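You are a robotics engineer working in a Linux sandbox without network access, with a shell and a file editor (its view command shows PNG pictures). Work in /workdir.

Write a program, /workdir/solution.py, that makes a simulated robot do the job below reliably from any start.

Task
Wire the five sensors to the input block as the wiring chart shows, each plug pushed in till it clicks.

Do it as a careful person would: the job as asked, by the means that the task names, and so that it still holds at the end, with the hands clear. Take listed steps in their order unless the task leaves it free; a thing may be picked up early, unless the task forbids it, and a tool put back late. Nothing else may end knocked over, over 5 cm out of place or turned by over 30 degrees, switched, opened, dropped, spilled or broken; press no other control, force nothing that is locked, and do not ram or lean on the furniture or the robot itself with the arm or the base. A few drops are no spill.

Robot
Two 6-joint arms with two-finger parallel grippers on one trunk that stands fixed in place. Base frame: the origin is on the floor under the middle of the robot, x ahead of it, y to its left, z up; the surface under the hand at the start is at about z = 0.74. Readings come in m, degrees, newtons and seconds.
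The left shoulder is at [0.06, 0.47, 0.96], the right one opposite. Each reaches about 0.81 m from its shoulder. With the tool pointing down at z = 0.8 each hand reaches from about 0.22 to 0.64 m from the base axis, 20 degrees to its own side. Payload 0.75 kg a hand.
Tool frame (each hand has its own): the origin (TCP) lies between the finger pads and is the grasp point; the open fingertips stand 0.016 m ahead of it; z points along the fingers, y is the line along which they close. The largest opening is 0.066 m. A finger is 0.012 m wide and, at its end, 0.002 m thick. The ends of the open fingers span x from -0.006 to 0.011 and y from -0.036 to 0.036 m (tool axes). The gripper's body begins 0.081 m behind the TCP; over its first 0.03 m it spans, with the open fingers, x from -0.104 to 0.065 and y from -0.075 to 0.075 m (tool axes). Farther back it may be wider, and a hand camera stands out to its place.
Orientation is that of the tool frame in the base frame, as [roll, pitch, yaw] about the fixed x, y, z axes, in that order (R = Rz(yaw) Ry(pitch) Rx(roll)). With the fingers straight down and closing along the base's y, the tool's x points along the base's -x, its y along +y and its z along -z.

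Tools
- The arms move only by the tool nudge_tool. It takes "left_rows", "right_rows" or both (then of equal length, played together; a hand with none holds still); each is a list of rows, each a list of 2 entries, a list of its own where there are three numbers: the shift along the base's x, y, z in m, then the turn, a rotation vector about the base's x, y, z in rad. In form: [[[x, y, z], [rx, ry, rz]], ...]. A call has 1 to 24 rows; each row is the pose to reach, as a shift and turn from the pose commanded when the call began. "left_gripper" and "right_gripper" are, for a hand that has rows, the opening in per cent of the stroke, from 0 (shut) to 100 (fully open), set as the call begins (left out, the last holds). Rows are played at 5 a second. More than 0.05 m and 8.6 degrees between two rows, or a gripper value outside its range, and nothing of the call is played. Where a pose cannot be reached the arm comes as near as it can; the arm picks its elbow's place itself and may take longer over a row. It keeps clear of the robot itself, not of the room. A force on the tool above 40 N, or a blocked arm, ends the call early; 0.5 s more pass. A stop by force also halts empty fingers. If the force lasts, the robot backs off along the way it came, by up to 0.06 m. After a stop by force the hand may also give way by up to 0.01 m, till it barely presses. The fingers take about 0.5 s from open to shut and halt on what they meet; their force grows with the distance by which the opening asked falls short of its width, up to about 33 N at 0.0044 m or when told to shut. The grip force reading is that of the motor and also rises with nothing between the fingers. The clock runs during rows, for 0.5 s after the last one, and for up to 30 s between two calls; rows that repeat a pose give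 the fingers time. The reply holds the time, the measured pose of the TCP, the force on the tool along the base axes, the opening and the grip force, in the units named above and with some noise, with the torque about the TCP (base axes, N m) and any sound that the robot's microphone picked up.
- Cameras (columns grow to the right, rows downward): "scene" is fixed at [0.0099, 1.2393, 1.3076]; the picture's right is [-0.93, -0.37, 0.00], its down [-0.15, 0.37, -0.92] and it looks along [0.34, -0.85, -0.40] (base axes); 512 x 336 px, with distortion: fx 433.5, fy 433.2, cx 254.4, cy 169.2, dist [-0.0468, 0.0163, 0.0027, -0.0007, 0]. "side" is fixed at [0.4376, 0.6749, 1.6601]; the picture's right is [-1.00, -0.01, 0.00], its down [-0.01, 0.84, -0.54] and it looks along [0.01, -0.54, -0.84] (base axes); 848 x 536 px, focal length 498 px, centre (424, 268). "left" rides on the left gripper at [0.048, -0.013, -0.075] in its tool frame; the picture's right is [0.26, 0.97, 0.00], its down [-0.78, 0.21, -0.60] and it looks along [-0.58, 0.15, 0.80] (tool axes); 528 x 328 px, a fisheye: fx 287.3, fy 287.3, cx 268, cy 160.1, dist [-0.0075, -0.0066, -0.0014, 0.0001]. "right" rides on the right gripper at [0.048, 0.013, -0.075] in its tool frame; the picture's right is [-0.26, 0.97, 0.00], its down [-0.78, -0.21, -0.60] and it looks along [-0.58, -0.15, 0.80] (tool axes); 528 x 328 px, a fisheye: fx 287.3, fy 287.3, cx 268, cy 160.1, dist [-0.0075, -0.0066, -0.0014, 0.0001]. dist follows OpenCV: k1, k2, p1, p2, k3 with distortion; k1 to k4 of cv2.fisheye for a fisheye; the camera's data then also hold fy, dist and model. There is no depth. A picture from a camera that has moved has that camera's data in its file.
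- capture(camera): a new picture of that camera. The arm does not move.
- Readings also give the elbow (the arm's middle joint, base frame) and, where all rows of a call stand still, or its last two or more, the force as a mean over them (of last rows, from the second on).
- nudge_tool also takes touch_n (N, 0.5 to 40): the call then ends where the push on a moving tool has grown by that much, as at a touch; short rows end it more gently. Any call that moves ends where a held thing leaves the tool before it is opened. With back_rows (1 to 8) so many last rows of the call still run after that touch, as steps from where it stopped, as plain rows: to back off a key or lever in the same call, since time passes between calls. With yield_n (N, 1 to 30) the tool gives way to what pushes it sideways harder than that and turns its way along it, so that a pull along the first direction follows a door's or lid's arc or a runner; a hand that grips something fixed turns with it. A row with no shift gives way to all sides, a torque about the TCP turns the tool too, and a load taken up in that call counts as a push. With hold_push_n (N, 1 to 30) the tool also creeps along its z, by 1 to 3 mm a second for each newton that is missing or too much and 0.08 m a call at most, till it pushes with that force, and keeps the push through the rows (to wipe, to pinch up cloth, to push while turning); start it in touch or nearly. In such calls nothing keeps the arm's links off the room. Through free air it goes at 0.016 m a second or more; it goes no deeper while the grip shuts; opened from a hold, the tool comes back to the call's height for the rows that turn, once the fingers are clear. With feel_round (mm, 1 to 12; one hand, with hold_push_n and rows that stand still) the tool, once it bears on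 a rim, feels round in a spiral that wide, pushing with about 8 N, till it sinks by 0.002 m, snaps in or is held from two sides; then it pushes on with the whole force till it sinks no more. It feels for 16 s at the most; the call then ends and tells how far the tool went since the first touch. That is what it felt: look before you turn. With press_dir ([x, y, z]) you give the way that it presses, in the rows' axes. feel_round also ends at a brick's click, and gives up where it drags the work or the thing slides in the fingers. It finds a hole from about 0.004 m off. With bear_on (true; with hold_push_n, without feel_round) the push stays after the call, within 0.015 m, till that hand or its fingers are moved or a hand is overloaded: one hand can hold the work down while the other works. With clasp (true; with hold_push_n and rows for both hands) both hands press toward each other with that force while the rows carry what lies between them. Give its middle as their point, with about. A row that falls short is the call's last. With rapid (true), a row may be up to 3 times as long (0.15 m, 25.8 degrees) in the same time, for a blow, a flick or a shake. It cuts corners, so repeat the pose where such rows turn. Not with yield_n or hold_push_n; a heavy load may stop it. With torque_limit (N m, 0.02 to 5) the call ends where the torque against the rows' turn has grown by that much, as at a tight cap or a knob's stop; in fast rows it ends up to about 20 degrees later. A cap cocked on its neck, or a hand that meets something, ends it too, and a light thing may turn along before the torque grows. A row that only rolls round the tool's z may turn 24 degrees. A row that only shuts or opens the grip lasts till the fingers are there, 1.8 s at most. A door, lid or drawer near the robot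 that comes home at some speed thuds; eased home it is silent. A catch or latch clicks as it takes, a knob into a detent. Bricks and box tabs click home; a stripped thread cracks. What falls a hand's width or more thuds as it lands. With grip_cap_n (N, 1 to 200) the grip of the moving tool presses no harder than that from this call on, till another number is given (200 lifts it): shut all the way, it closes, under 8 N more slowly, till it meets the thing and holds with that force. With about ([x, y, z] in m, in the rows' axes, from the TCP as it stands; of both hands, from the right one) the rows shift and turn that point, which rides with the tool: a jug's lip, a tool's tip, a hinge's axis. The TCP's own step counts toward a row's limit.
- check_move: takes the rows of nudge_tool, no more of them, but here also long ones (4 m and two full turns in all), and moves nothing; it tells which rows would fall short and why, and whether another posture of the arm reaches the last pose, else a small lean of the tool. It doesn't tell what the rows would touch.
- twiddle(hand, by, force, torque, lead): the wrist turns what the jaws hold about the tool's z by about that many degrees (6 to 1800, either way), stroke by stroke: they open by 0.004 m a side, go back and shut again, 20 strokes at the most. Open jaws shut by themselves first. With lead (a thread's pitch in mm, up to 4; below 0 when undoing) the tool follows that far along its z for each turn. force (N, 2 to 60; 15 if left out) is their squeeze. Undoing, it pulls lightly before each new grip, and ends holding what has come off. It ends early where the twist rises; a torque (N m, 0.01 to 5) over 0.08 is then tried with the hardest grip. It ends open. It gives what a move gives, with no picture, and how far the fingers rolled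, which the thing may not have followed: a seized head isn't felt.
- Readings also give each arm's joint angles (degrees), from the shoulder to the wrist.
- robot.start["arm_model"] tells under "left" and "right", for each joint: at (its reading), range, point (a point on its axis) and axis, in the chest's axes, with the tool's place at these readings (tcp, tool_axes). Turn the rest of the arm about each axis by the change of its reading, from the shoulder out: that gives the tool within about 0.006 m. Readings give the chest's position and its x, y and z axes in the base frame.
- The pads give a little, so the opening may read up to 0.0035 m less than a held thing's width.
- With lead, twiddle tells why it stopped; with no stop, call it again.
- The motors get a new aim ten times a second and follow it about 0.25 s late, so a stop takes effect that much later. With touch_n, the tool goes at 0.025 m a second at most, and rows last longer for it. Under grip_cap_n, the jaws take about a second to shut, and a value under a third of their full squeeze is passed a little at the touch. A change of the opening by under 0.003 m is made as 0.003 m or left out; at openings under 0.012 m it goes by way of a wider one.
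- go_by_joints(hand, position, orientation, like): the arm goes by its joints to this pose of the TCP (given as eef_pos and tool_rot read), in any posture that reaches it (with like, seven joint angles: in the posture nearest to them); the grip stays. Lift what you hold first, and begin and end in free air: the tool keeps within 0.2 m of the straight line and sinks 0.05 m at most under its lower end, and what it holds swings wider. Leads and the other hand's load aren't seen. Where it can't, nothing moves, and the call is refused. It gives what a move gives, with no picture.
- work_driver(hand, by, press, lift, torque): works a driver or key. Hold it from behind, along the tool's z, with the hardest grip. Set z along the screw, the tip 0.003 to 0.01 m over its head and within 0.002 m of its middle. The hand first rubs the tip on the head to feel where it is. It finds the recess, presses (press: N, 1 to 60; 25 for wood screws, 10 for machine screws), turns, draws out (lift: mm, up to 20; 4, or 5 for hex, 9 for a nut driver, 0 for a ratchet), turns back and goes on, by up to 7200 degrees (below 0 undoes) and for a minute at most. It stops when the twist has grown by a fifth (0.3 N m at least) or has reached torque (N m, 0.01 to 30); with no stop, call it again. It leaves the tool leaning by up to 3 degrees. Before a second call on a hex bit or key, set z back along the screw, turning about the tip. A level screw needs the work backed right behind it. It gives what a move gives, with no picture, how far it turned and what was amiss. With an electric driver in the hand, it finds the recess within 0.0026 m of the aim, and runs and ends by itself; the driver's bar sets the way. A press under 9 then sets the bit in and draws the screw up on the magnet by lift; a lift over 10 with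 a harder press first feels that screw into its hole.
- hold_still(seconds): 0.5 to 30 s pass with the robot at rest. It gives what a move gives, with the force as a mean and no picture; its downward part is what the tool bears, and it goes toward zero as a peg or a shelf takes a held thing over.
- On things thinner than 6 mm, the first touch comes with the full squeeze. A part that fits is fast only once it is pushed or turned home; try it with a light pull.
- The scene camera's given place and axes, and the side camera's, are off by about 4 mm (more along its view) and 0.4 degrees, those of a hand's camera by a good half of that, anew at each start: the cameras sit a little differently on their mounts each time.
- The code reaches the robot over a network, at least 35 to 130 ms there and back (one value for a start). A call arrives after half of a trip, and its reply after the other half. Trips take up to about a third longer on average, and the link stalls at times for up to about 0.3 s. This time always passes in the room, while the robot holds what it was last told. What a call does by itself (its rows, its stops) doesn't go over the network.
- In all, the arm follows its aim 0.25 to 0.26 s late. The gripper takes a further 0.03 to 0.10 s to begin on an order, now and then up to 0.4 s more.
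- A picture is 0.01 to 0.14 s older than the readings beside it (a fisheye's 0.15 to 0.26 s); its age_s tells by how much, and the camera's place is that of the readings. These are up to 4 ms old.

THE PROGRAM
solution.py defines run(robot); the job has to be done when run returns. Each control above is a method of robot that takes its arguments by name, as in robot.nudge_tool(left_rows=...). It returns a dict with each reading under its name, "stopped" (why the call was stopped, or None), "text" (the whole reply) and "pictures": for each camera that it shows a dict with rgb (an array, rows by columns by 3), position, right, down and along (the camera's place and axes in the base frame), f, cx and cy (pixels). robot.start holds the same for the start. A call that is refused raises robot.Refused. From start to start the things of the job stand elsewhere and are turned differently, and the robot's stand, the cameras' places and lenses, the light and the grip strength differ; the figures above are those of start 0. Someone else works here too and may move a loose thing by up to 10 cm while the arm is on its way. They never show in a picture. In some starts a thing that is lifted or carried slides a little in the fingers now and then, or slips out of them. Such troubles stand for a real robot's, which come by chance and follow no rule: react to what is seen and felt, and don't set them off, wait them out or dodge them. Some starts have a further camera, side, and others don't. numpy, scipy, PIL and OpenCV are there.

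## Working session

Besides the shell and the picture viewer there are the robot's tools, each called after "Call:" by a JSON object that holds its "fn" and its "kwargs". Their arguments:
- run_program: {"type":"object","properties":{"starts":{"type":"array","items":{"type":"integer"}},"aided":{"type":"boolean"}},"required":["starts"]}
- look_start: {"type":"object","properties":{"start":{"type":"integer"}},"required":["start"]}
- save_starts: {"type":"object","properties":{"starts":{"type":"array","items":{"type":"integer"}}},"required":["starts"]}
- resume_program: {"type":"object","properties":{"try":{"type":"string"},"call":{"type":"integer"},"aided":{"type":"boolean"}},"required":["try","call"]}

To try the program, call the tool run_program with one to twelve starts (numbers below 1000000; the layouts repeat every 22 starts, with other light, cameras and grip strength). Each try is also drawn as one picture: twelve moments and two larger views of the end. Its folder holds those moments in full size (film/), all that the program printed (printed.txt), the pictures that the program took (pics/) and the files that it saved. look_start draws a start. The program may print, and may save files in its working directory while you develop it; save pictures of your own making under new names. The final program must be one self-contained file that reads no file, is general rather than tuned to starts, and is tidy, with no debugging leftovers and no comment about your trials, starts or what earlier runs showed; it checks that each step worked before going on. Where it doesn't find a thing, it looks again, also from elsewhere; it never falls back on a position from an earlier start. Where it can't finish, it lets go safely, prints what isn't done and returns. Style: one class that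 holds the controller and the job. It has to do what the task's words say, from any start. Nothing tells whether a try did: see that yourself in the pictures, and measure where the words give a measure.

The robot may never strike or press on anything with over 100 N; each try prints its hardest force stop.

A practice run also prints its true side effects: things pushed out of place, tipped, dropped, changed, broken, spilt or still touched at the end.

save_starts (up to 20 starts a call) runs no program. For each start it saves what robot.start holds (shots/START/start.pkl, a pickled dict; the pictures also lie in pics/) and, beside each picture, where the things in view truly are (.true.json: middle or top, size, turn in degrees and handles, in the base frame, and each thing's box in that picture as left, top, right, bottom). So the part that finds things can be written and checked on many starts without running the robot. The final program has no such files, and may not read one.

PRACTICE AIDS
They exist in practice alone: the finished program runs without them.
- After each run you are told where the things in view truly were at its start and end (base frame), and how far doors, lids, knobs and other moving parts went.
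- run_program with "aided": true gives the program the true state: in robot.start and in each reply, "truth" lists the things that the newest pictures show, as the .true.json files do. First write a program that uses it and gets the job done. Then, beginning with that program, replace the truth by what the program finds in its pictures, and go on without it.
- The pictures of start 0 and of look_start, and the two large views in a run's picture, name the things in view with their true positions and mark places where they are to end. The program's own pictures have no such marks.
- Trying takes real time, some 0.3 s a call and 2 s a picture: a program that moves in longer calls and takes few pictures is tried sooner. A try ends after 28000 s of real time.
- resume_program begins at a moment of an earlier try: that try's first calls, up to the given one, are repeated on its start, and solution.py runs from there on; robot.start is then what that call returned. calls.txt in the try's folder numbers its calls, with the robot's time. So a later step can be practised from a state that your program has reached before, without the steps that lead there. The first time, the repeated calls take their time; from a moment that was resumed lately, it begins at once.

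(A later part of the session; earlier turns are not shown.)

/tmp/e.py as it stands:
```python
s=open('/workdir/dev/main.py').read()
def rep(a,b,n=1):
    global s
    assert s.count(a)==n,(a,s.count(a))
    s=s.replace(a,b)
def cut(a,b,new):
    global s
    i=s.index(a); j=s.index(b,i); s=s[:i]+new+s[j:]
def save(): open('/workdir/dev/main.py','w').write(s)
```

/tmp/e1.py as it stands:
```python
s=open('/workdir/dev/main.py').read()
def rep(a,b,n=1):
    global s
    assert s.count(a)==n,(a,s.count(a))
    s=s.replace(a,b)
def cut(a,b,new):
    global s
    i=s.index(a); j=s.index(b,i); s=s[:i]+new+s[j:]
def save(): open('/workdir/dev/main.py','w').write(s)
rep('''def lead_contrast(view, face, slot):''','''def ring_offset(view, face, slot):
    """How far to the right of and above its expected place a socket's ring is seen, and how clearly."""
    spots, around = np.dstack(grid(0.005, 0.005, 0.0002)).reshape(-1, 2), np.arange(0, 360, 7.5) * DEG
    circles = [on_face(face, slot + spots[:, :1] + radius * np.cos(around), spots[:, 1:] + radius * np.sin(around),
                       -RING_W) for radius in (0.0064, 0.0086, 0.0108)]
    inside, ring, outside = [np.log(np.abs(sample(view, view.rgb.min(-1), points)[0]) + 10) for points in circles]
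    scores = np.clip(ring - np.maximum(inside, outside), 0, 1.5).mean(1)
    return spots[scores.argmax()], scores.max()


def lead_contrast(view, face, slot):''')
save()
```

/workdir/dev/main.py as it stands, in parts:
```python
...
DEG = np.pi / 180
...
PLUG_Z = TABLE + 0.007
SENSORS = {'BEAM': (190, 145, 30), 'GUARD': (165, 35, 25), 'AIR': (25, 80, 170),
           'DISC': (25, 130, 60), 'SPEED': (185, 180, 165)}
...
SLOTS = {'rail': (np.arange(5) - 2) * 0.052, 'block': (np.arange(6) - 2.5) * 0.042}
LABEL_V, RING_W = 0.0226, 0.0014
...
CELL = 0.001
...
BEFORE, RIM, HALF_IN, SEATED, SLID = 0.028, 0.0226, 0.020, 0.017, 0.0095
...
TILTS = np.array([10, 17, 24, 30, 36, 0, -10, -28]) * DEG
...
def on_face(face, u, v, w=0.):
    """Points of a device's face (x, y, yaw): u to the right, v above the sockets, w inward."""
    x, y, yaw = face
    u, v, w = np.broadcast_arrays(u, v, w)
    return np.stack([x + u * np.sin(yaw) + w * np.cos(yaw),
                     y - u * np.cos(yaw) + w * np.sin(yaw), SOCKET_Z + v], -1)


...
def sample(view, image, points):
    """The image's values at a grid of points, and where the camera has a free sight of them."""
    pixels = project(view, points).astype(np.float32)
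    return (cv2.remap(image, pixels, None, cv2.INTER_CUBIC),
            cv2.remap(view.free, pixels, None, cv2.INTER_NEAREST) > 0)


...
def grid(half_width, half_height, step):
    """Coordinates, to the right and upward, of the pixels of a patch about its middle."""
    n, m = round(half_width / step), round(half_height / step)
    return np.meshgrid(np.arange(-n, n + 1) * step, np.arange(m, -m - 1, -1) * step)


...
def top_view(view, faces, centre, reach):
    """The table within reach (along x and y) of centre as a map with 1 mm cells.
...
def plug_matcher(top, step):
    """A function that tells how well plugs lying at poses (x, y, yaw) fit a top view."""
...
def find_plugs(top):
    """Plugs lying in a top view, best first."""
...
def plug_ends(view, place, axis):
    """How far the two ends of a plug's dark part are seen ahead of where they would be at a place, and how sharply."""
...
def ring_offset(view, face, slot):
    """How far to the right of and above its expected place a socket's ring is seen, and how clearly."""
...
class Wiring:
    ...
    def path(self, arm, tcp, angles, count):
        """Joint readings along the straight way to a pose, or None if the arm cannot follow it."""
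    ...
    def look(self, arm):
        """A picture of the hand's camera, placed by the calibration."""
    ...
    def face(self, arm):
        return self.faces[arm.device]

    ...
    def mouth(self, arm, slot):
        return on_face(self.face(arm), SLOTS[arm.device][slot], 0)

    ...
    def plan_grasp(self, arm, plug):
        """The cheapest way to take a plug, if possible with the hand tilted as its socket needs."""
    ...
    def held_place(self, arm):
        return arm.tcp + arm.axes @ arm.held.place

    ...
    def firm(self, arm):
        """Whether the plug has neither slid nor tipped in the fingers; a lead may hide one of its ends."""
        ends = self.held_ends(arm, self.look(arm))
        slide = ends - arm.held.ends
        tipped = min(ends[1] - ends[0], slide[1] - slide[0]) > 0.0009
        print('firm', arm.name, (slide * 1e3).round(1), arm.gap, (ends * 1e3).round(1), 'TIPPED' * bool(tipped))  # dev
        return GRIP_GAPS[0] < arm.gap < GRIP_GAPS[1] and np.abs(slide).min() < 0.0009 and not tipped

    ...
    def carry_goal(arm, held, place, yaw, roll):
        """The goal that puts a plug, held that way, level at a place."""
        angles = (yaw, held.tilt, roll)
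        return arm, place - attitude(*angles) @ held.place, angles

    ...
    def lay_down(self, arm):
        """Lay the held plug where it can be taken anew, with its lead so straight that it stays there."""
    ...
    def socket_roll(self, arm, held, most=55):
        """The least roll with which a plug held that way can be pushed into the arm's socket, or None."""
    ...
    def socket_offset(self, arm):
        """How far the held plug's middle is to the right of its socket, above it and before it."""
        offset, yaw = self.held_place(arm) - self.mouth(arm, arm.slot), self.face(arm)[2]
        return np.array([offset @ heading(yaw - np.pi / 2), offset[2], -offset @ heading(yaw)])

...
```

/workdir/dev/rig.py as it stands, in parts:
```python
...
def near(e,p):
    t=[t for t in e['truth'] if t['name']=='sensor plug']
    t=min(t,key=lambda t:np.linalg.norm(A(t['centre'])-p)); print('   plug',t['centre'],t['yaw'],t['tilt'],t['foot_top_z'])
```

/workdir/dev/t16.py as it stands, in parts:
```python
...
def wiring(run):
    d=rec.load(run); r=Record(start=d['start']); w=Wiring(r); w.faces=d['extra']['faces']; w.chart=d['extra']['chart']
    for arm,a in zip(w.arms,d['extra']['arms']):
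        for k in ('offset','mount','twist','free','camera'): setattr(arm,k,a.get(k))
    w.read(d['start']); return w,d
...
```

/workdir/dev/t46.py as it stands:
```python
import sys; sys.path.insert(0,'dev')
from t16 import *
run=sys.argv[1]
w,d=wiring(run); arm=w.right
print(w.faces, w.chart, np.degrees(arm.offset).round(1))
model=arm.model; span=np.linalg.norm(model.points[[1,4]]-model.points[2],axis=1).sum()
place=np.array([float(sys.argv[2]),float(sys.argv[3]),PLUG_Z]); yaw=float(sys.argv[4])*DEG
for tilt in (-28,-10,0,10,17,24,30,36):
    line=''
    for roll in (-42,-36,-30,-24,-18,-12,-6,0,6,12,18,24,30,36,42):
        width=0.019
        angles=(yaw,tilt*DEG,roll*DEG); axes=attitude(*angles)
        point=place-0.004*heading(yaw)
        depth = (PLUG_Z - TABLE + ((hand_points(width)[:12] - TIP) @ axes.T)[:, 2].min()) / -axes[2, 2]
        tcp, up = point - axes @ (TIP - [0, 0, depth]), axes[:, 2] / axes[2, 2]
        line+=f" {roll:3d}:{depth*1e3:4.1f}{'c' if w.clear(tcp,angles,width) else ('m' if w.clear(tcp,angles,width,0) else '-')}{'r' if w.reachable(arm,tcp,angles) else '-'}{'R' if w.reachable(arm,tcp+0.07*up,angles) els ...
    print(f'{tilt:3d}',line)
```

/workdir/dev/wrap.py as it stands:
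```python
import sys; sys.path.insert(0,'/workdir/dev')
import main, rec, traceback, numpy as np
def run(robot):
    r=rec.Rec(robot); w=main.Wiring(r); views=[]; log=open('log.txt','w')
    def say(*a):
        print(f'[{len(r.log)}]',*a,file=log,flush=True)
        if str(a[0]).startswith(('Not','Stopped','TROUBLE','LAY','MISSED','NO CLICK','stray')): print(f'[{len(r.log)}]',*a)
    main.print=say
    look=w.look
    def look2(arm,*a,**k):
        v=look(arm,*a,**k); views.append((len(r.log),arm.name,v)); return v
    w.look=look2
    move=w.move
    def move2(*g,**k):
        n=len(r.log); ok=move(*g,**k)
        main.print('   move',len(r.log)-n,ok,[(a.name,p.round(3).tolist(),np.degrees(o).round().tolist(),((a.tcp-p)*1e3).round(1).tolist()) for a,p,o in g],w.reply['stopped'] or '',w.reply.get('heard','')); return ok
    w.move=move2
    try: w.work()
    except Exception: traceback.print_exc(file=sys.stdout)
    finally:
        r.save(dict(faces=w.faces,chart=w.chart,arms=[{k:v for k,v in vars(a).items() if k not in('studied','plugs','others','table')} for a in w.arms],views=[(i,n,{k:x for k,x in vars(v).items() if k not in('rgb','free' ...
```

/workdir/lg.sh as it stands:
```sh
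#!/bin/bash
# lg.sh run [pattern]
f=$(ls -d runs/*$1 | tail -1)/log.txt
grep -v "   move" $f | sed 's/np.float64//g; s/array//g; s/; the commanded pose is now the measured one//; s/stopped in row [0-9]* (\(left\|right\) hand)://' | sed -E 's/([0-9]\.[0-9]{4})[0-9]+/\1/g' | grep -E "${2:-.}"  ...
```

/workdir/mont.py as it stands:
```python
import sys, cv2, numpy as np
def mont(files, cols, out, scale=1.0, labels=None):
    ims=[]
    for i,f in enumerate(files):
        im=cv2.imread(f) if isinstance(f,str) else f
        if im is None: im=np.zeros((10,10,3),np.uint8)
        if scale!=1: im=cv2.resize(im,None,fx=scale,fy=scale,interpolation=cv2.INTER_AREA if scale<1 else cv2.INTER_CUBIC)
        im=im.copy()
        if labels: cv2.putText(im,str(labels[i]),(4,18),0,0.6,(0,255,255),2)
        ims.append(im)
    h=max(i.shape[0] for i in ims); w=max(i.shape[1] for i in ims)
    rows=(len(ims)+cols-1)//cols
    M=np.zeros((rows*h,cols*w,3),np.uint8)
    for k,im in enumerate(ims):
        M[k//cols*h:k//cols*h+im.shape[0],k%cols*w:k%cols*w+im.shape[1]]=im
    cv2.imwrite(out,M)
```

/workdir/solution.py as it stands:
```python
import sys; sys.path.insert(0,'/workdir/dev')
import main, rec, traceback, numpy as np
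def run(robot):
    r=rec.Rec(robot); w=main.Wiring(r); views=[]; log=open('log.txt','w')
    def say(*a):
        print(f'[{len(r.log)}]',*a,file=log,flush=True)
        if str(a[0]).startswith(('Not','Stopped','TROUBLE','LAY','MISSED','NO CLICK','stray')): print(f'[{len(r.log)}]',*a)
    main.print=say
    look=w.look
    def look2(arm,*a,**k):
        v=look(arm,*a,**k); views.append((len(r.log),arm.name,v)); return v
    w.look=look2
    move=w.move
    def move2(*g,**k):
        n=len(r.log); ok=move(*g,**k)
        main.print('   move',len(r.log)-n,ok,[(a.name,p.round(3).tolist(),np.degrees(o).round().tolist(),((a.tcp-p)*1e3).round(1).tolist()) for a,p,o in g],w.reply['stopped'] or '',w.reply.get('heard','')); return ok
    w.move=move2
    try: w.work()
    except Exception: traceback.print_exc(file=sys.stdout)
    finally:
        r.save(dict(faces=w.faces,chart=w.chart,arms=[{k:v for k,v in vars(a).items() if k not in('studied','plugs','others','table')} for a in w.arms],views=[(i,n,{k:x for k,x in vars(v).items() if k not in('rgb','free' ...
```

```bash
cd /workdir && cat /tmp/e.py - > /tmp/e1.py <<'EOF'
cut('def ring_offset(view, face, slot):', 'def lead_contrast(', '''def ring_shift(view, face, slot):
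    """How far from its expected place, across the line of sight, a socket's ring is seen; zero if it is unclear."""
    u, v = [axis.reshape(-1, 1) for axis in grid(0.005, 0.005, 0.0002)]
    around = np.arange(0, 360, 7.5) * DEG
    circles = [on_face(face, slot + u + radius * np.cos(around), v + radius * np.sin(around), -RING_W)
               for radius in (0.0064, 0.0086, 0.0108)]
    inside, ring, outside = [np.log(np.abs(sample(view, view.rgb.min(-1), points)[0]) + 10) for points in circles]
    scores = np.clip(ring - np.maximum(inside, outside), 0, 1.5).mean(1)
    seen = circles[1][scores.argmax()].mean(0)
    shift, sight = seen - on_face(face, slot, 0, -RING_W), seen - view.place
    return (shift - sight * (shift @ sight) / (sight @ sight)) * (scores.max() > 0.55)


''')
rep('''        place = on_face(self.face(arm), SLOTS[arm.device][arm.slot] + miss[0], miss[1], -out)
        return self.carry_goal(arm, arm.held, place, self.face(arm)[2], arm.held.roll)
''','''        place = on_face(self.face(arm), SLOTS[arm.device][arm.slot] + miss[0], miss[1], -out) + arm.socket_shift
        return self.carry_goal(arm, arm.held, place, self.face(arm)[2], arm.held.roll)
''')
rep('''        offset, yaw = self.held_place(arm) - self.mouth(arm, arm.slot), self.face(arm)[2]
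''','''        offset, yaw = self.held_place(arm) - self.mouth(arm, arm.slot) - arm.socket_shift, self.face(arm)[2]
''')
rep('''        shifts, sharpness = plug_ends(self.look(arm), self.mouth(arm, arm.slot) - HALF_IN * ahead, ahead)
''','''        place = self.mouth(arm, arm.slot) + arm.socket_shift - HALF_IN * ahead
        shifts, sharpness = plug_ends(self.look(arm), place, ahead)
''')
rep('''        """Where beside a socket's measured middle the pin is likeliest to enter, going by this arm's tries."""
''','''        """Where beside a socket's middle the pin is likeliest to enter, going by this arm's tries.

        A rolled hand lets the pin slide down and away from its arm on the rim, so it aims a little the other way.
        """
''')
rep('''        belief = near(0, 0.0014)
''','''        lean = np.sin(arm.held.roll)
        belief = near(0.001 * np.array([lean, abs(lean)]), 0.0014) + 0.05 * near(0, 0.004)
''')
rep('''        for arm in arms:
            arm.held.roll = self.socket_roll(arm, arm.held)
''','''        for arm in arms:
            arm.held.roll, arm.socket_shift = self.socket_roll(arm, arm.held), 0
''')
rep('''            if not self.firm(arm):
                return self.lay_down(arm)
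        for arm in arms:
''','''            if not self.firm(arm):
                return self.lay_down(arm)
            arm.socket_shift = ring_shift(self.look(arm), self.face(arm), SLOTS[arm.device][arm.slot])
            print('ring', arm.name, (arm.socket_shift * 1e3).round(1), round(arm.held.tilt / DEG), round(arm.held.roll / DEG))  # dev
        for arm in arms:
''')
rep('''camera=None, mount=np.zeros(3), twist=np.zeros(3), free=None, studied=[],
''','''camera=None, mount=np.zeros(3), twist=np.zeros(3), free=None, studied=[], socket_shift=0,
''')
rep('''((self.held_place(arm) - self.mouth(arm, arm.slot)) * 1e3).round(1)''','''(self.socket_offset(arm) * 1e3).round(1)''')
rep('''for tilt, roll in product(TILTS, np.array([0, 6, -6, 12, -12, 18, -18, 24, -24]) * DEG))''','''for tilt, roll in product(TILTS, np.arange(-30, 31, 6) * DEG))''')
rep('''self.plan_grasp(other, far).price > 6]''','''self.plan_grasp(other, far).price == np.inf]''')
rep('''+ 0.6 * plan.hindrance + 0.15 * plan.price + 3''','''+ 0.6 * plan.hindrance + 0.15 * min(plan.price, 8) + 3''')
rep('''        return surplus[0] if len(surplus) == 1 and len(arm.plugs) + len(arm.filled) == len(SENSORS) else None
''','''        if len(arm.plugs) + len(arm.filled) != len(SENSORS):
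            surplus = [plug for plug in surplus if np.linalg.norm(plug.place - arm.stray) < 0.035]
        return surplus[0] if len(surplus) == 1 else None
''')
save()
EOF
python3 /tmp/e1.py; python3 dev/t46.py 046_start395 0.598 -0.085 -80 | sed -n 2,5p | cut -c1-4,94-;  python3 dev/t46.py 046_start351 0.603 -0.085 -82 | sed -n 2,5p | cut -c1-4,94-; cp dev/wrap.py solution.py
```

```text
-28  5.2---   6: 3.8--R  12: 2.6-rR  18: 1.3-rR  24: 0.1-rR  30:-1.1-rR  36:-2.4crR  42:-3.8crR
-10  6.2---   6: 5.0---  12: 3.9--R  18: 2.8-rR  24: 1.7mrR  30: 0.5crR  36:-0.6crR  42:-1.9crR
  0  7.0---   6: 5.8---  12: 4.7---  18: 3.6--R  24: 2.5mrR  30: 1.4crR  36: 0.3crR  42:-0.9crR
 10  6.2---   6: 5.0---  12: 3.9---  18: 2.8m--  24: 1.7c-R  30: 0.5crR  36:-0.6crR  42:-1.9crR
-28  5.2---   6: 3.8--R  12: 2.6-rR  18: 1.3-rR  24: 0.1-rR  30:-1.1mrR  36:-2.4crR  42:-3.8crR
-10  6.2---   6: 5.0---  12: 3.9---  18: 2.8-rR  24: 1.7mrR  30: 0.5mrR  36:-0.6crR  42:-1.9crR
  0  7.0---   6: 5.8---  12: 4.7---  18: 3.6--R  24: 2.5-rR  30: 1.4mrR  36: 0.3crR  42:-0.9crR
 10  6.2---   6: 5.0---  12: 3.9---  18: 2.8---  24: 1.7m--  30: 0.5c-R  36:-0.6crR  42:-1.9crR
```

Call:
{"fn": "run_program", "kwargs": {"starts": [351,395,417,439,461,483]}}

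```text
start 351: the program ran to its end; ended at 1869 s after 1245 calls; force stops 15, the hardest at 40 N; side effects: none; picture: runs/048_start351/film.png
truly, at the start (base frame, m): sensor lead middle [0.419, 0.118, 0.743]; sensor plug middle [0.401, 0.452, 0.747], turned 3.0 degrees; sensor plug middle [0.436, -0.216, 0.747], turned -176.0 degrees; sensor lead middle [0.536, 0.233, 0.743]; sensor plug middle [0.488, 0.561, 0.746], turned -179.0 degrees; sensor plug middle [0.601, -0.095, 0.746], turned 8.0 degrees; sensor lead middle [0.486, 0.155, 0.743]; sensor plug middle [0.48, 0.49, 0.747], turned 0.0 degrees; sensor plug middle [0.49, -0.18, 0.747], turned -179.0 degrees; sensor lead middle [0.526, 0.193, 0.744]; sensor plug middle [0.521, 0.527, 0.746], turned -176.0 degrees; sensor plug middle [0.521, -0.141, 0.746], turned -1.0 degrees; sensor lead middle [0.562, 0.098, 0.744]; sensor plug middle [0.582, 0.432, 0.746], turned 180.0 degrees; sensor plug middle [0.543, -0.236, 0.746], turned -3.0 degrees
truly, at the end (base frame, m): sensor lead middle [0.493, 0.19, 0.763]; sensor plug middle [0.6, 0.447, 0.79], turned -84.0 degrees; sensor plug middle [0.6, -0.076, 0.79], turned -93.0 degrees; sensor lead middle [0.441, 0.366, 0.744]; sensor plug middle [0.365, 0.684, 0.746], turned -2.0 degrees; sensor plug middle [0.57, 0.058, 0.746], turned -159.0 degrees; sensor lead middle [0.479, 0.171, 0.754]; sensor plug middle [0.6, 0.291, 0.79], turned 98.0 degrees; sensor plug middle [0.599, -0.034, 0.789], turned -110.0 degrees; sensor lead middle [0.492, 0.244, 0.756]; sensor plug middle [0.599, 0.499, 0.789], turned 86.0 degrees; sensor plug middle [0.599, 0.008, 0.789], turned -95.0 degrees; sensor lead middle [0.456, 0.191, 0.757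]; sensor plug middle [0.6, 0.395, 0.79], turned 89.0 degrees; sensor plug middle [0.599, 0.05, 0.789], turned -95.0 degrees
[66] TROUBLE a plug slipped out of the right hand
[173] LAY DOWN right [ 0.459 -0.277  0.765]
[186] stray right [ 0.459 -0.278  0.747] [ 0.46  -0.281  0.747]
[207] LAY DOWN right [ 0.429 -0.277  0.765]
[220] stray right [ 0.428 -0.277  0.747] [ 0.432 -0.284  0.747]
[419] NO CLICK right stuck
[439] NO CLICK right stuck
[463] NO CLICK right stuck
[482] NO CLICK right stuck
[894] MISSED left 0.0214
[1245] Not wired: DISC.

start 395: the program ran to its end; ended at 649 s after 445 calls; force stops 1, the hardest at 40 N; side effects: none; picture: runs/048_start395/film.png
truly, at the start (base frame, m): sensor lead middle [0.419, 0.118, 0.743]; sensor plug middle [0.401, 0.453, 0.747], turned 3.0 degrees; sensor plug middle [0.436, -0.216, 0.747], turned -176.0 degrees; sensor lead middle [0.536, 0.233, 0.743]; sensor plug middle [0.488, 0.561, 0.746], turned -179.0 degrees; sensor plug middle [0.601, -0.094, 0.746], turned 8.0 degrees; sensor lead middle [0.486, 0.155, 0.743]; sensor plug middle [0.48, 0.49, 0.747], turned 0.0 degrees; sensor plug middle [0.49, -0.179, 0.747], turned -179.0 degrees; sensor lead middle [0.526, 0.193, 0.744]; sensor plug middle [0.521, 0.527, 0.746], turned -176.0 degrees; sensor plug middle [0.522, -0.141, 0.746], turned -1.0 degrees; sensor lead middle [0.562, 0.098, 0.744]; sensor plug middle [0.582, 0.432, 0.746], turned 180.0 degrees; sensor plug middle [0.543, -0.236, 0.746], turned -3.0 degrees
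truly, at the end (base frame, m): sensor lead middle [0.488, 0.241, 0.761]; sensor plug middle [0.599, 0.499, 0.789], turned 87.0 degrees; sensor plug middle [0.6, 0.009, 0.79], turned -109.0 degrees; sensor lead middle [0.487, 0.213, 0.768]; sensor plug middle [0.599, 0.395, 0.79], turned 88.0 degrees; sensor plug middle [0.599, 0.05, 0.79], turned -91.0 degrees; sensor lead middle [0.494, 0.109, 0.758]; sensor plug middle [0.599, 0.343, 0.789], turned -85.0 degrees; sensor plug middle [0.599, -0.16, 0.789], turned -97.0 degrees; sensor lead middle [0.5, 0.187, 0.759]; sensor plug middle [0.599, 0.447, 0.79], turned 88.0 degrees; sensor plug middle [0.6, -0.076, 0.79], turned 91.0 degrees; sensor lead middle [0.45, 0.101, 0.758]; sensor plug middle [0.599, 0.291, 0.789], turned 86.0 degrees; sensor plug middle [0.6, -0.034, 0.79], turned 102.0 degrees
[80] LAY DOWN right [ 0.441 -0.277  0.765]
[91] stray right [ 0.443 -0.277  0.747] [ 0.436 -0.281  0.747]

start 417: the program ran to its end; ended at 691 s after 472 calls; force stops 3, the hardest at 40 N; side effects: none; picture: runs/048_start417/film.png
truly, at the start (base frame, m): sensor lead middle [0.419, 0.118, 0.743]; sensor plug middle [0.401, 0.452, 0.747], turned 3.0 degrees; sensor plug middle [0.436, -0.216, 0.747], turned -176.0 degrees; sensor lead middle [0.536, 0.233, 0.743]; sensor plug middle [0.488, 0.561, 0.746], turned -179.0 degrees; sensor plug middle [0.601, -0.095, 0.746], turned 8.0 degrees; sensor lead middle [0.486, 0.155, 0.743]; sensor plug middle [0.48, 0.49, 0.747], turned 0.0 degrees; sensor plug middle [0.49, -0.18, 0.747], turned -179.0 degrees; sensor lead middle [0.526, 0.193, 0.744]; sensor plug middle [0.521, 0.527, 0.746], turned -176.0 degrees; sensor plug middle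 [0.521, -0.141, 0.746], turned -1.0 degrees; sensor lead middle [0.562, 0.098, 0.744]; sensor plug middle [0.582, 0.432, 0.746], turned 180.0 degrees; sensor plug middle [0.543, -0.236, 0.746], turned -3.0 degrees
truly, at the end (base frame, m): sensor lead middle [0.488, 0.242, 0.766]; sensor plug middle [0.599, 0.499, 0.789], turned 87.0 degrees; sensor plug middle [0.6, 0.008, 0.79], turned -97.0 degrees; sensor lead middle [0.496, 0.193, 0.765]; sensor plug middle [0.6, 0.395, 0.79], turned 89.0 degrees; sensor plug middle [0.599, 0.049, 0.79], turned -90.0 degrees; sensor lead middle [0.494, 0.185, 0.759]; sensor plug middle [0.599, 0.446, 0.789], turned 29.0 degrees; sensor plug middle [0.599, -0.075, 0.789], turned -94.0 degrees; sensor lead middle [0.505, 0.115, 0.76]; sensor plug middle [0.6, 0.343, 0.79], turned -91.0 degrees; sensor plug middle [0.6, -0.16, 0.79], turned -91.0 degrees; sensor lead middle [0.45, 0.1, 0.759]; sensor plug middle [0.6, 0.291, 0.79], turned 90.0 degrees; sensor plug middle [0.6, -0.034, 0.79], turned 98.0 degrees
[90] LAY DOWN right [ 0.441 -0.277  0.765]
[101] stray right [ 0.442 -0.278  0.747] [ 0.441 -0.28   0.747]

start 439: the program ran to its end; ended at 994 s after 618 calls; force stops 0; side effects: none; picture: runs/048_start439/film.png
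truly, at the start (base frame, m): sensor lead middle [0.419, 0.118, 0.743]; sensor plug middle [0.401, 0.453, 0.747], turned 3.0 degrees; sensor plug middle [0.436, -0.216, 0.747], turned -176.0 degrees; sensor lead middle [0.536, 0.233, 0.743]; sensor plug middle [0.488, 0.561, 0.746], turned -179.0 degrees; sensor plug middle [0.601, -0.094, 0.746], turned 8.0 degrees; sensor lead middle [0.486, 0.155, 0.743]; sensor plug middle [0.48, 0.49, 0.747], turned 0.0 degrees; sensor plug middle [0.49, -0.179, 0.747], turned -179.0 degrees; sensor lead middle [0.526, 0.193, 0.744]; sensor plug middle [0.521, 0.527, 0.746], turned -176.0 degrees; sensor plug middle [0.522, -0.141, 0.746], turned -1.0 degrees; sensor lead middle [0.562, 0.098, 0.744]; sensor plug middle [0.582, 0.432, 0.746], turned 180.0 degrees; sensor plug middle [0.543, -0.236, 0.746], turned -3.0 degrees
truly, at the end (base frame, m): sensor lead middle [0.49, 0.099, 0.763]; sensor plug middle [0.6, 0.343, 0.79], turned -90.0 degrees; sensor plug middle [0.6, -0.16, 0.79], turned -27.0 degrees; sensor lead middle [0.506, 0.235, 0.769]; sensor plug middle [0.599, 0.395, 0.789], turned -81.0 degrees; sensor plug middle [0.599, 0.05, 0.79], turned -94.0 degrees; sensor lead middle [0.496, 0.185, 0.759]; sensor plug middle [0.6, 0.447, 0.79], turned -88.0 degrees; sensor plug middle [0.6, -0.076, 0.79], turned -91.0 degrees; sensor lead middle [0.447, 0.135, 0.761]; sensor plug middle [0.6, 0.291, 0.79], turned 90.0 degrees; sensor plug middle [0.6, -0.034, 0.79], turned 96.0 degrees; sensor lead middle [0.488, 0.254, 0.76]; sensor plug middle [0.6, 0.499, 0.79], turned 90.0 degrees; sensor plug middle [0.6, 0.008, 0.789], turned -99.0 degrees
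[102] LAY DOWN right [ 0.455 -0.277  0.765]
[113] stray right [ 0.455 -0.279  0.747] [ 0.453 -0.281  0.747]
[134] LAY DOWN right [ 0.425 -0.277  0.765]
[145] stray right [ 0.426 -0.278  0.747] [ 0.429 -0.28   0.747]
[164] LAY DOWN left [0.431 0.563 0.765]
[173] stray left [0.567 0.381 0.747] [0.588 0.384 0.747]
[286] LAY DOWN right [ 0.485 -0.217  0.765]
[299] stray right [ 0.484 -0.217  0.747] [ 0.497 -0.246  0.747]
[320] LAY DOWN right [ 0.455 -0.277  0.765]
[333] stray right [ 0.454 -0.277  0.747] [ 0.465 -0.305  0.747]
[416] LAY DOWN right [ 0.485 -0.217  0.765]
[427] stray right [ 0.484 -0.218  0.747] [ 0.487 -0.239  0.747]

start 461: the program ran to its end; ended at 801 s after 508 calls; force stops 8, the hardest at 40 N; side effects: none; picture: runs/048_start461/film.png
truly, at the start (base frame, m): sensor lead middle [0.419, 0.118, 0.743]; sensor plug middle [0.401, 0.452, 0.747], turned 3.0 degrees; sensor plug middle [0.436, -0.216, 0.747], turned -176.0 degrees; sensor lead middle [0.536, 0.233, 0.743]; sensor plug middle [0.488, 0.561, 0.746], turned -179.0 degrees; sensor plug middle [0.601, -0.095, 0.746], turned 8.0 degrees; sensor lead middle [0.486, 0.155, 0.743]; sensor plug middle [0.48, 0.49, 0.747], turned 0.0 degrees; sensor plug middle [0.49, -0.18, 0.747], turned -179.0 degrees; sensor lead middle [0.526, 0.193, 0.744]; sensor plug middle [0.521, 0.527, 0.746], turned -176.0 degrees; sensor plug middle [0.521, -0.141, 0.746], turned -1.0 degrees; sensor lead middle [0.562, 0.098, 0.744]; sensor plug middle [0.582, 0.432, 0.746], turned 180.0 degrees; sensor plug middle [0.543, -0.236, 0.746], turned -3.0 degrees
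truly, at the end (base frame, m): sensor lead middle [0.488, 0.236, 0.759]; sensor plug middle [0.6, 0.498, 0.79], turned -65.0 degrees; sensor plug middle [0.6, 0.008, 0.79], turned -94.0 degrees; sensor lead middle [0.475, 0.181, 0.757]; sensor plug middle [0.6, 0.395, 0.789], turned 85.0 degrees; sensor plug middle [0.6, 0.05, 0.79], turned -92.0 degrees; sensor lead middle [0.5, 0.113, 0.758]; sensor plug middle [0.6, 0.343, 0.79], turned -89.0 degrees; sensor plug middle [0.599, -0.16, 0.789], turned -97.0 degrees; sensor lead middle [0.494, 0.187, 0.758]; sensor plug middle [0.599, 0.446, 0.789], turned 87.0 degrees; sensor plug middle [0.6, -0.076, 0.79], turned -93.0 degrees; sensor lead middle [0.479, 0.16, 0.756]; sensor plug middle [0.599, 0.291, 0.791], turned -96.0 degrees; sensor plug middle [0.6, -0.034, 0.79], turned -91.0 degrees
[72] LAY DOWN right [ 0.456 -0.277  0.765]
[83] stray right [ 0.457 -0.276  0.747] [ 0.456 -0.279  0.747]
[251] LAY DOWN left [0.431 0.503 0.765]
[262] stray left [0.429 0.503 0.747] [0.43  0.501 0.747]
[302] NO CLICK left stuck
[375] LAY DOWN right [ 0.426 -0.157  0.765]
[386] stray right [ 0.426 -0.159  0.747] [ 0.425 -0.165  0.747]

start 483: the program ran to its end; ended at 798 s after 508 calls; force stops 5, the hardest at 40 N; side effects: none; picture: runs/048_start483/film.png
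truly, at the start (base frame, m): sensor lead middle [0.419, 0.118, 0.743]; sensor plug middle [0.401, 0.453, 0.747], turned 3.0 degrees; sensor plug middle [0.436, -0.216, 0.747], turned -176.0 degrees; sensor lead middle [0.536, 0.233, 0.743]; sensor plug middle [0.488, 0.561, 0.746], turned -179.0 degrees; sensor plug middle [0.601, -0.094, 0.746], turned 8.0 degrees; sensor lead middle [0.486, 0.155, 0.743]; sensor plug middle [0.48, 0.49, 0.747], turned 0.0 degrees; sensor plug middle [0.49, -0.179, 0.747], turned -179.0 degrees; sensor lead middle [0.526, 0.193, 0.744]; sensor plug middle [0.521, 0.527, 0.746], turned -176.0 degrees; sensor plug middle [0.522, -0.141, 0.746], turned -1.0 degrees; sensor lead middle [0.562, 0.098, 0.744]; sensor plug middle [0.582, 0.432, 0.746], turned 180.0 degrees; sensor plug middle [0.543, -0.236, 0.746], turned -3.0 degrees
truly, at the end (base frame, m): sensor lead middle [0.491, 0.246, 0.76]; sensor plug middle [0.599, 0.499, 0.789], turned 86.0 degrees; sensor plug middle [0.6, 0.009, 0.79], turned -97.0 degrees; sensor lead middle [0.49, 0.16, 0.759]; sensor plug middle [0.599, 0.395, 0.79], turned 89.0 degrees; sensor plug middle [0.599, 0.05, 0.789], turned -88.0 degrees; sensor lead middle [0.496, 0.189, 0.758]; sensor plug middle [0.599, 0.447, 0.79], turned 9.0 degrees; sensor plug middle [0.6, -0.076, 0.79], turned -92.0 degrees; sensor lead middle [0.51, 0.116, 0.758]; sensor plug middle [0.6, 0.343, 0.79], turned 90.0 degrees; sensor plug middle [0.6, -0.16, 0.79], turned 91.0 degrees; sensor lead middle [0.445, 0.119, 0.756]; sensor plug middle [0.6, 0.291, 0.79], turned 84.0 degrees; sensor plug middle [0.6, -0.034, 0.79], turned -91.0 degrees
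[72] LAY DOWN right [ 0.44  -0.277  0.765]
[83] stray right [ 0.44  -0.278  0.747] [ 0.438 -0.28   0.747]
[105] LAY DOWN right [ 0.47  -0.277  0.765]
[120] stray right [ 0.469 -0.279  0.747] [ 0.472 -0.282  0.747]
[370] LAY DOWN right [ 0.425 -0.157  0.765]
[381] stray right [ 0.426 -0.158  0.747] [ 0.425 -0.15   0.747]
```

```bash
cd /workdir; cp dev/main.py dev/main_v14.py; ./lg.sh 048_start351 "=====|survey right|pick|place|lowest|tug|TROUBLE|stray|move" 210 | sed 's/[()]//g' | awk -F'[][]' '$2>42 && $2<135' | grep -v "move.*left.*True" | head -70; for r in 351 395 417 439 461 483; do echo $r; ./lg.sh 048_start$r "ring right|try right|LAY|firm right" 150 | sed 's/[()]//g' | head -12; done
```

```text
[51] survey right [0.44, -0.21, -87, 0.93, 0.494, -0.173, -88, 0.92, 0.547, -0.229, -91, 0.91, 0.526, -0.134, -90, 0.91, 0.6, -0.069, 99, 0.72]
[57] pick right [ 0.5942, -0.068 ,  0.747 ], 97, 0.67 0.94, 7.43, [ 97.,  10., -24.], 0.019, 0.0
[64]   lowest -0.0003 gap 0.011 [-6. -5.  4.]
[65]   place [-1.6  3.1 16.3] ends [-0.3  4.5]
[66] TROUBLE a plug slipped out of the right hand
[84] survey right [0.494, -0.172, -88, 0.93, 0.441, -0.21, -88, 0.92, 0.547, -0.229, -91, 0.91, 0.525, -0.133, -90, 0.91, 0.601, -0.07, 98, 0.7]
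[86] pick left [0.4904, 0.556 , 0.747 ], 91, 0.94 0.0, 0.0, [91., 10.,  0.], 0.024, 0.0
[92]   lowest 0.0008 gap 0.0119 [-1. -1. 12.]
[93]   place [-0.9 -2.5 11.1] ends [0.8 0. ]
[99] survey right [0.44, -0.21, -88, 0.92, 0.493, -0.174, -89, 0.92, 0.526, -0.135, -90, 0.92, 0.547, -0.229, -91, 0.91, 0.601, -0.063, -80, 0.83]
[99] tug [0.0065, 0.657]
[106] survey right [0.441, -0.21, -87, 0.92, 0.492, -0.173, -89, 0.92, 0.525, -0.134, -90, 0.91, 0.547, -0.229, -91, 0.91, 0.595, -0.033, -76, 0.85]
[106] tug [0.0307, 0.656]
[113] survey right [0.492, -0.173, -88, 0.92, 0.44, -0.21, -87, 0.92, 0.525, -0.134, -90, 0.91, 0.547, -0.229, -91, 0.91, 0.59, 0.0, -77, 0.88]
[113] tug [0.0332, 0.655]
[120] survey right [0.441, -0.21, -88, 0.92, 0.492, -0.173, -89, 0.92, 0.547, -0.229, -92, 0.91, 0.525, -0.134, -90, 0.9, 0.582, 0.037, -77, 0.88]
[120] tug [0.0362, 0.654]
[127] survey right [0.44, -0.21, -87, 0.92, 0.492, -0.172, -89, 0.92, 0.547, -0.229, -91, 0.91, 0.525, -0.134, -90, 0.91, 0.574, 0.068, -74, 0.82]
[127] tug [0.031, 0.654]
351
[173] LAY DOWN right [ 0.459 -0.277  0.765]
[207] firm right [ 1.8 -1.7] 0.0119 [ 1.3 -3.1] 
[207] LAY DOWN right [ 0.429 -0.277  0.765]
[241] firm right [0.2 0. ] 0.0119 [-1.  -1.2] 
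[242] ring right [-0.3 -0.3 -1.1] 36 45
[265] try right [0.8 0.8] [ 0.8  0.8 27.7] click 0.017 17
[314] firm right [-0.8  0.2] 0.0119 [-0.8 -0.6] 
[315] ring right [-0.4 -0.6 -1.2] 17 45
[336] try right [0.8 0.8] [ 0.4  0.5 28.2] click 0.0162 14
[393] firm right [0.  0.3] 0.0119 [ 0.1 -0.9] 
[394] ring right [-0.3 -0.9 -0.8] 16 30
[419] try right [0.5 0.5] [ 0.7  0.5 28.2] stuck 0.02 20
395
[80] LAY DOWN right [ 0.441 -0.277  0.765]
[114] firm right [-0.2  0.3] 0.0119 [-0.4 -0.5] 
[115] ring right [-0. -0. -0.] 30 45
[138] try right [0.8 0.8] [ 1.2  0.6 28.5] click 0.015 14
[184] firm right [0.  0.3] 0.0119 [ 0.1 -0. ] 
[185] ring right [-0.1 -0.2 -0.2] 30 27
[207] try right [0.8 0.5] [ 0.5  0.7 28.5] click 0.0159 14
[271] firm right [-0. -0.] 0.0119 [ 0.2 -0. ] 
[272] ring right [ 0.  -0.2 -0. ] 24 18
[294] try right [0.5 0.5] [-0.4  0.  28.7] click 0.0153 17
[340] firm right [0. 0.] 0.0119 [ 0.  -0.4] 
[341] ring right [-0.1 -0.2 -0.1] 17 15
417
[90] LAY DOWN right [ 0.441 -0.277  0.765]
[123] firm right [-0.3  0.2] 0.0118 [-0.1  0.1] 
[124] ring right [-0.  -0.6 -0.4] 30 45
[156] try right [0.8 0.8] [ 1.9  0.7 26.3] click 0.0144 17
[202] firm right [-0.   0.2] 0.0118 [0.1 0.1] 
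[203] ring right [-0.  -0.4 -0.2] 30 27
[225] try right [1.  0.5] [ 1.1  0.9 28.1] click 0.0149 20
[287] firm right [-0. -0.] 0.0118 [0.  0.1] 
[288] ring right [0.1 0.  0.2] 24 18
[309] try right [1.  0.5] [ 1.   1.  27.7] click 0.015 17
[367] firm right [-0.3 -0. ] 0.0118 [-1.8 -1.1] 
[368] ring right [ 0.1 -0.4  0.1] 17 18
439
[102] LAY DOWN right [ 0.455 -0.277  0.765]
[134] firm right [-0.7  1. ] 0.0118 [-0.8  1.3] TIPPED
[134] LAY DOWN right [ 0.425 -0.277  0.765]
[164] LAY DOWN left [0.431 0.563 0.765]
[202] firm right [-0.3  0.5] 0.0118 [-0.6  0.5] 
[203] ring right [-0.  -0.4 -0.2] 36 39
[227] try right [0.8 0.8] [ 0.4  1.5 28.9] click 0.0143 17
[286] firm right [-1.  -2.5] 0.0118 [-1.  -2.9] 
[286] LAY DOWN right [ 0.485 -0.217  0.765]
[320] firm right [-1.   0.2] 0.0118 [-1.   0.3] TIPPED
[320] LAY DOWN right [ 0.455 -0.277  0.765]
[353] firm right [0.  0.3] 0.0118 [-0.1  0.4] 
461
[72] LAY DOWN right [ 0.456 -0.277  0.765]
[104] firm right [-0.3  0.2] 0.0119 [0.3 0.2] 
[105] ring right [-0.  -0.2 -0.2] 30 45
[131] try right [0.8 0.8] [ 1.1  2.3 29. ] click 0.0152 23
[177] firm right [-0.2  0.3] 0.0125 [-0.4  0.3] 
[178] ring right [ 0.  -0.2 -0. ] 30 27
[201] try right [0.8 1.2] [ 0.2  1.  27.9] click 0.0139 20
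[251] LAY DOWN left [0.431 0.503 0.765]
[283] firm right [-0.3  0.2] 0.0119 [-0.2  0.3] 
[284] ring right [ 0.1 -0.4  0.2] 24 18
[334] try right [0.5 1. ] [ 0.2  1.6 27.6] click 0.0149 17
[375] LAY DOWN right [ 0.426 -0.157  0.765]
483
[72] LAY DOWN right [ 0.44  -0.277  0.765]
[105] firm right [-0.5  0.5] 0.0117 [-0.5  0.4] TIPPED
[105] LAY DOWN right [ 0.47  -0.277  0.765]
[141] firm right [-0. -0.] 0.0126 [ 0.8 -0.3] 
[142] ring right [ 0.1 -1.  -0.4] 30 42
[173] try right [0.8 0.8] [ 1.   2.4 28.9] click 0.0122 38
[219] firm right [-0.3  0.2] 0.0117 [-0.1  0.1] 
[220] ring right [ 0.1 -0.8 -0.1] 24 33
[242] try right [0.8 1.2] [ 0.1  2.7 28.5] click 0.0149 17
[294] firm right [-0.3  0.2] 0.0117 [-0.3 -0. ] 
[295] ring right [ 0.  -0.4 -0. ] 24 21
[319] try right [0.5 1.5] [-0.9  1.9 28.3] click 0.0151 23
```

```bash
cd /workdir && ./lg.sh 048_start351 "close|calibrated|^\[[0-9]+\] right " 200 | head -24; cat > dev/t52.py <<'EOF'
import sys; sys.path.insert(0,'dev')
from t16 import *
from mont import mont
run=sys.argv[1]; lo,hi=int(sys.argv[2]),int(sys.argv[3]); c=np.array([float(sys.argv[4]),float(sys.argv[5]),PLUG_Z])
w,d=wiring(run); ims=[];lab=[]
for v in d['views']:
    if lo<=v.call<=hi and v.arm=='right':
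        top=top_view(v,w.faces,c,(0.07,0.07)); f=find_plugs(top); m=plug_matcher(top,0.001)
        fit=minimize(lambda p:-m(p)[0],[0.602,-0.086,-80*DEG],method='Nelder-Mead',options=dict(initial_simplex=np.array([0.602,-0.086,-80*DEG])+np.diag([0.002,0.002,0.1,0])[:,:3]))
        print(v.call,v.place.round(3),[(p.place[:2].round(3).tolist(),round(p.yaw/DEG),round(float(p.score),2)) for p in f if abs(p.place[0]-c[0])<0.03],'true',fit.x.round(3),round(-fit.fun,2))
        u,vv=grid(0.07,0.07,CELL); P=np.dstack([c[0]+u,c[1]-vv,0*u+PLUG_Z]); rgb,_=sample(v,v.rgb,P)
        g=lambda a: np.dstack([np.clip(a*220*top.seen,0,255)]*3)
        ims.append(np.vstack([np.clip(rgb[...,::-1],0,255),g(top.tones[...,0]),g(top.tones[...,1])]).astype(np.uint8)); lab.append(str(v.call))
mont(ims,8,'v/a.png',1.7,lab)
EOF
python3 dev/t52.py 048_start351 36 58 0.6 -0.08
```

```text
[9] right [ 0.0018 -0.0004 -0.0008] 0.6038 [ 0.5970 -0.0557  0.1396]
[9] right 2 [ 0.62   -0.0417  0.1232] [-0.   -0.14 -0.12 -1.35 -0.75  0.19]
[12] right 1 [ 0.62   -0.0417  0.1232] [-0.   -0.14 -0.12 -1.35 -0.75  0.19]
[15] right 10 [ 0.6286 -0.0653 -0.0633] [ 0.    0.01 -0.39 -0.24 -0.4   7.87]
[18] right 10 [ 0.6143 -0.0589 -0.0688] [ 0.    0.12  0.25  0.81 -0.08  6.98]
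[21] right 6 [ 0.614  -0.0536 -0.0455] [ 0.    1.3  -2.3   1.1   1.45  5.7 ]
[24] right 4 [ 0.6147 -0.0484 -0.0056] [-0.    0.6  -0.89  1.62 -0.16  2.2 ]
[27] right 5 [ 0.6136 -0.045   0.0126] [ 0.    0.51 -1.    2.06 -0.21  1.98]
[27] calibrated left 36 [5, 3] 0.2599
[27] calibrated right 38 [4, 5] 0.2607
[54]   close right 0.72 [(([ 0.5942, -0.068 ]), 97, (0.67))]
[57]   close right 0.72 [(([ 0.5942, -0.068 ]), 97, (0.67))]
[86]   close left 0.92 [(([0.4904, 0.556 ]), 91, (0.94))]
[143]   close left 0.9 [(([0.5835, 0.427 ]), 90, (0.93))]
[161]   close right 0.92 [(([ 0.5477, -0.2032]), -93, (0.93))]
[188]   close right 0.93 [(([ 0.4593, -0.2819]), -90, (0.94))]
[222]   close right 0.93 [(([ 0.4309, -0.2844]), -74, (0.94))]
[280]   close right 0.92 [(([ 0.5212, -0.1339]), -91, (0.93))]
[296]   close left 0.91 [(([0.5239, 0.4975]), 87, (0.94))]
[357]   close left 0.88 [(([0.4818, 0.4851]), 93, (0.9))]
[375]   close right 0.92 [(([ 0.4821, -0.127 ]), -82, (0.94))]
[515]   close left 0.93 [(([0.4029, 0.4482]), 92, (0.93))]
[532]   close right 0.92 [(([ 0.4371, -0.1812]), -86, (0.93))]
[584]   close left 0.91 [(([0.415, 0.697]), 97, (0.93))]
39 [ 0.507 -0.102  1.098] [] true [ 0.597 -0.088 -1.665] 0.49
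43 [ 0.529 -0.138  1.106] [([0.6, -0.069], 99, 0.7)] true [ 0.602 -0.085 -1.477] 0.64
45 [0.409 0.036 1.095] [([0.598, -0.069], 99, 0.7)] true [ 0.599 -0.086 -1.623] 0.66
47 [ 0.526 -0.253  1.109] [] true [ 0.604 -0.086 -1.396] 0.0
49 [ 0.42  -0.025  1.103] [] true [ 0.604 -0.086 -1.396] 0.0
51 [0.421 0.053 1.1  ] [] true [ 0.597 -0.088 -1.642] 0.63
54 [ 0.5   -0.153  0.927] [([0.595, -0.068], 97, 0.68)] true [ 0.595 -0.084 -1.519] 0.64
57 [ 0.531 -0.056  0.986] [([0.602, -0.085], -81, 0.89)] true [ 0.602 -0.085 -1.405] 0.88
```

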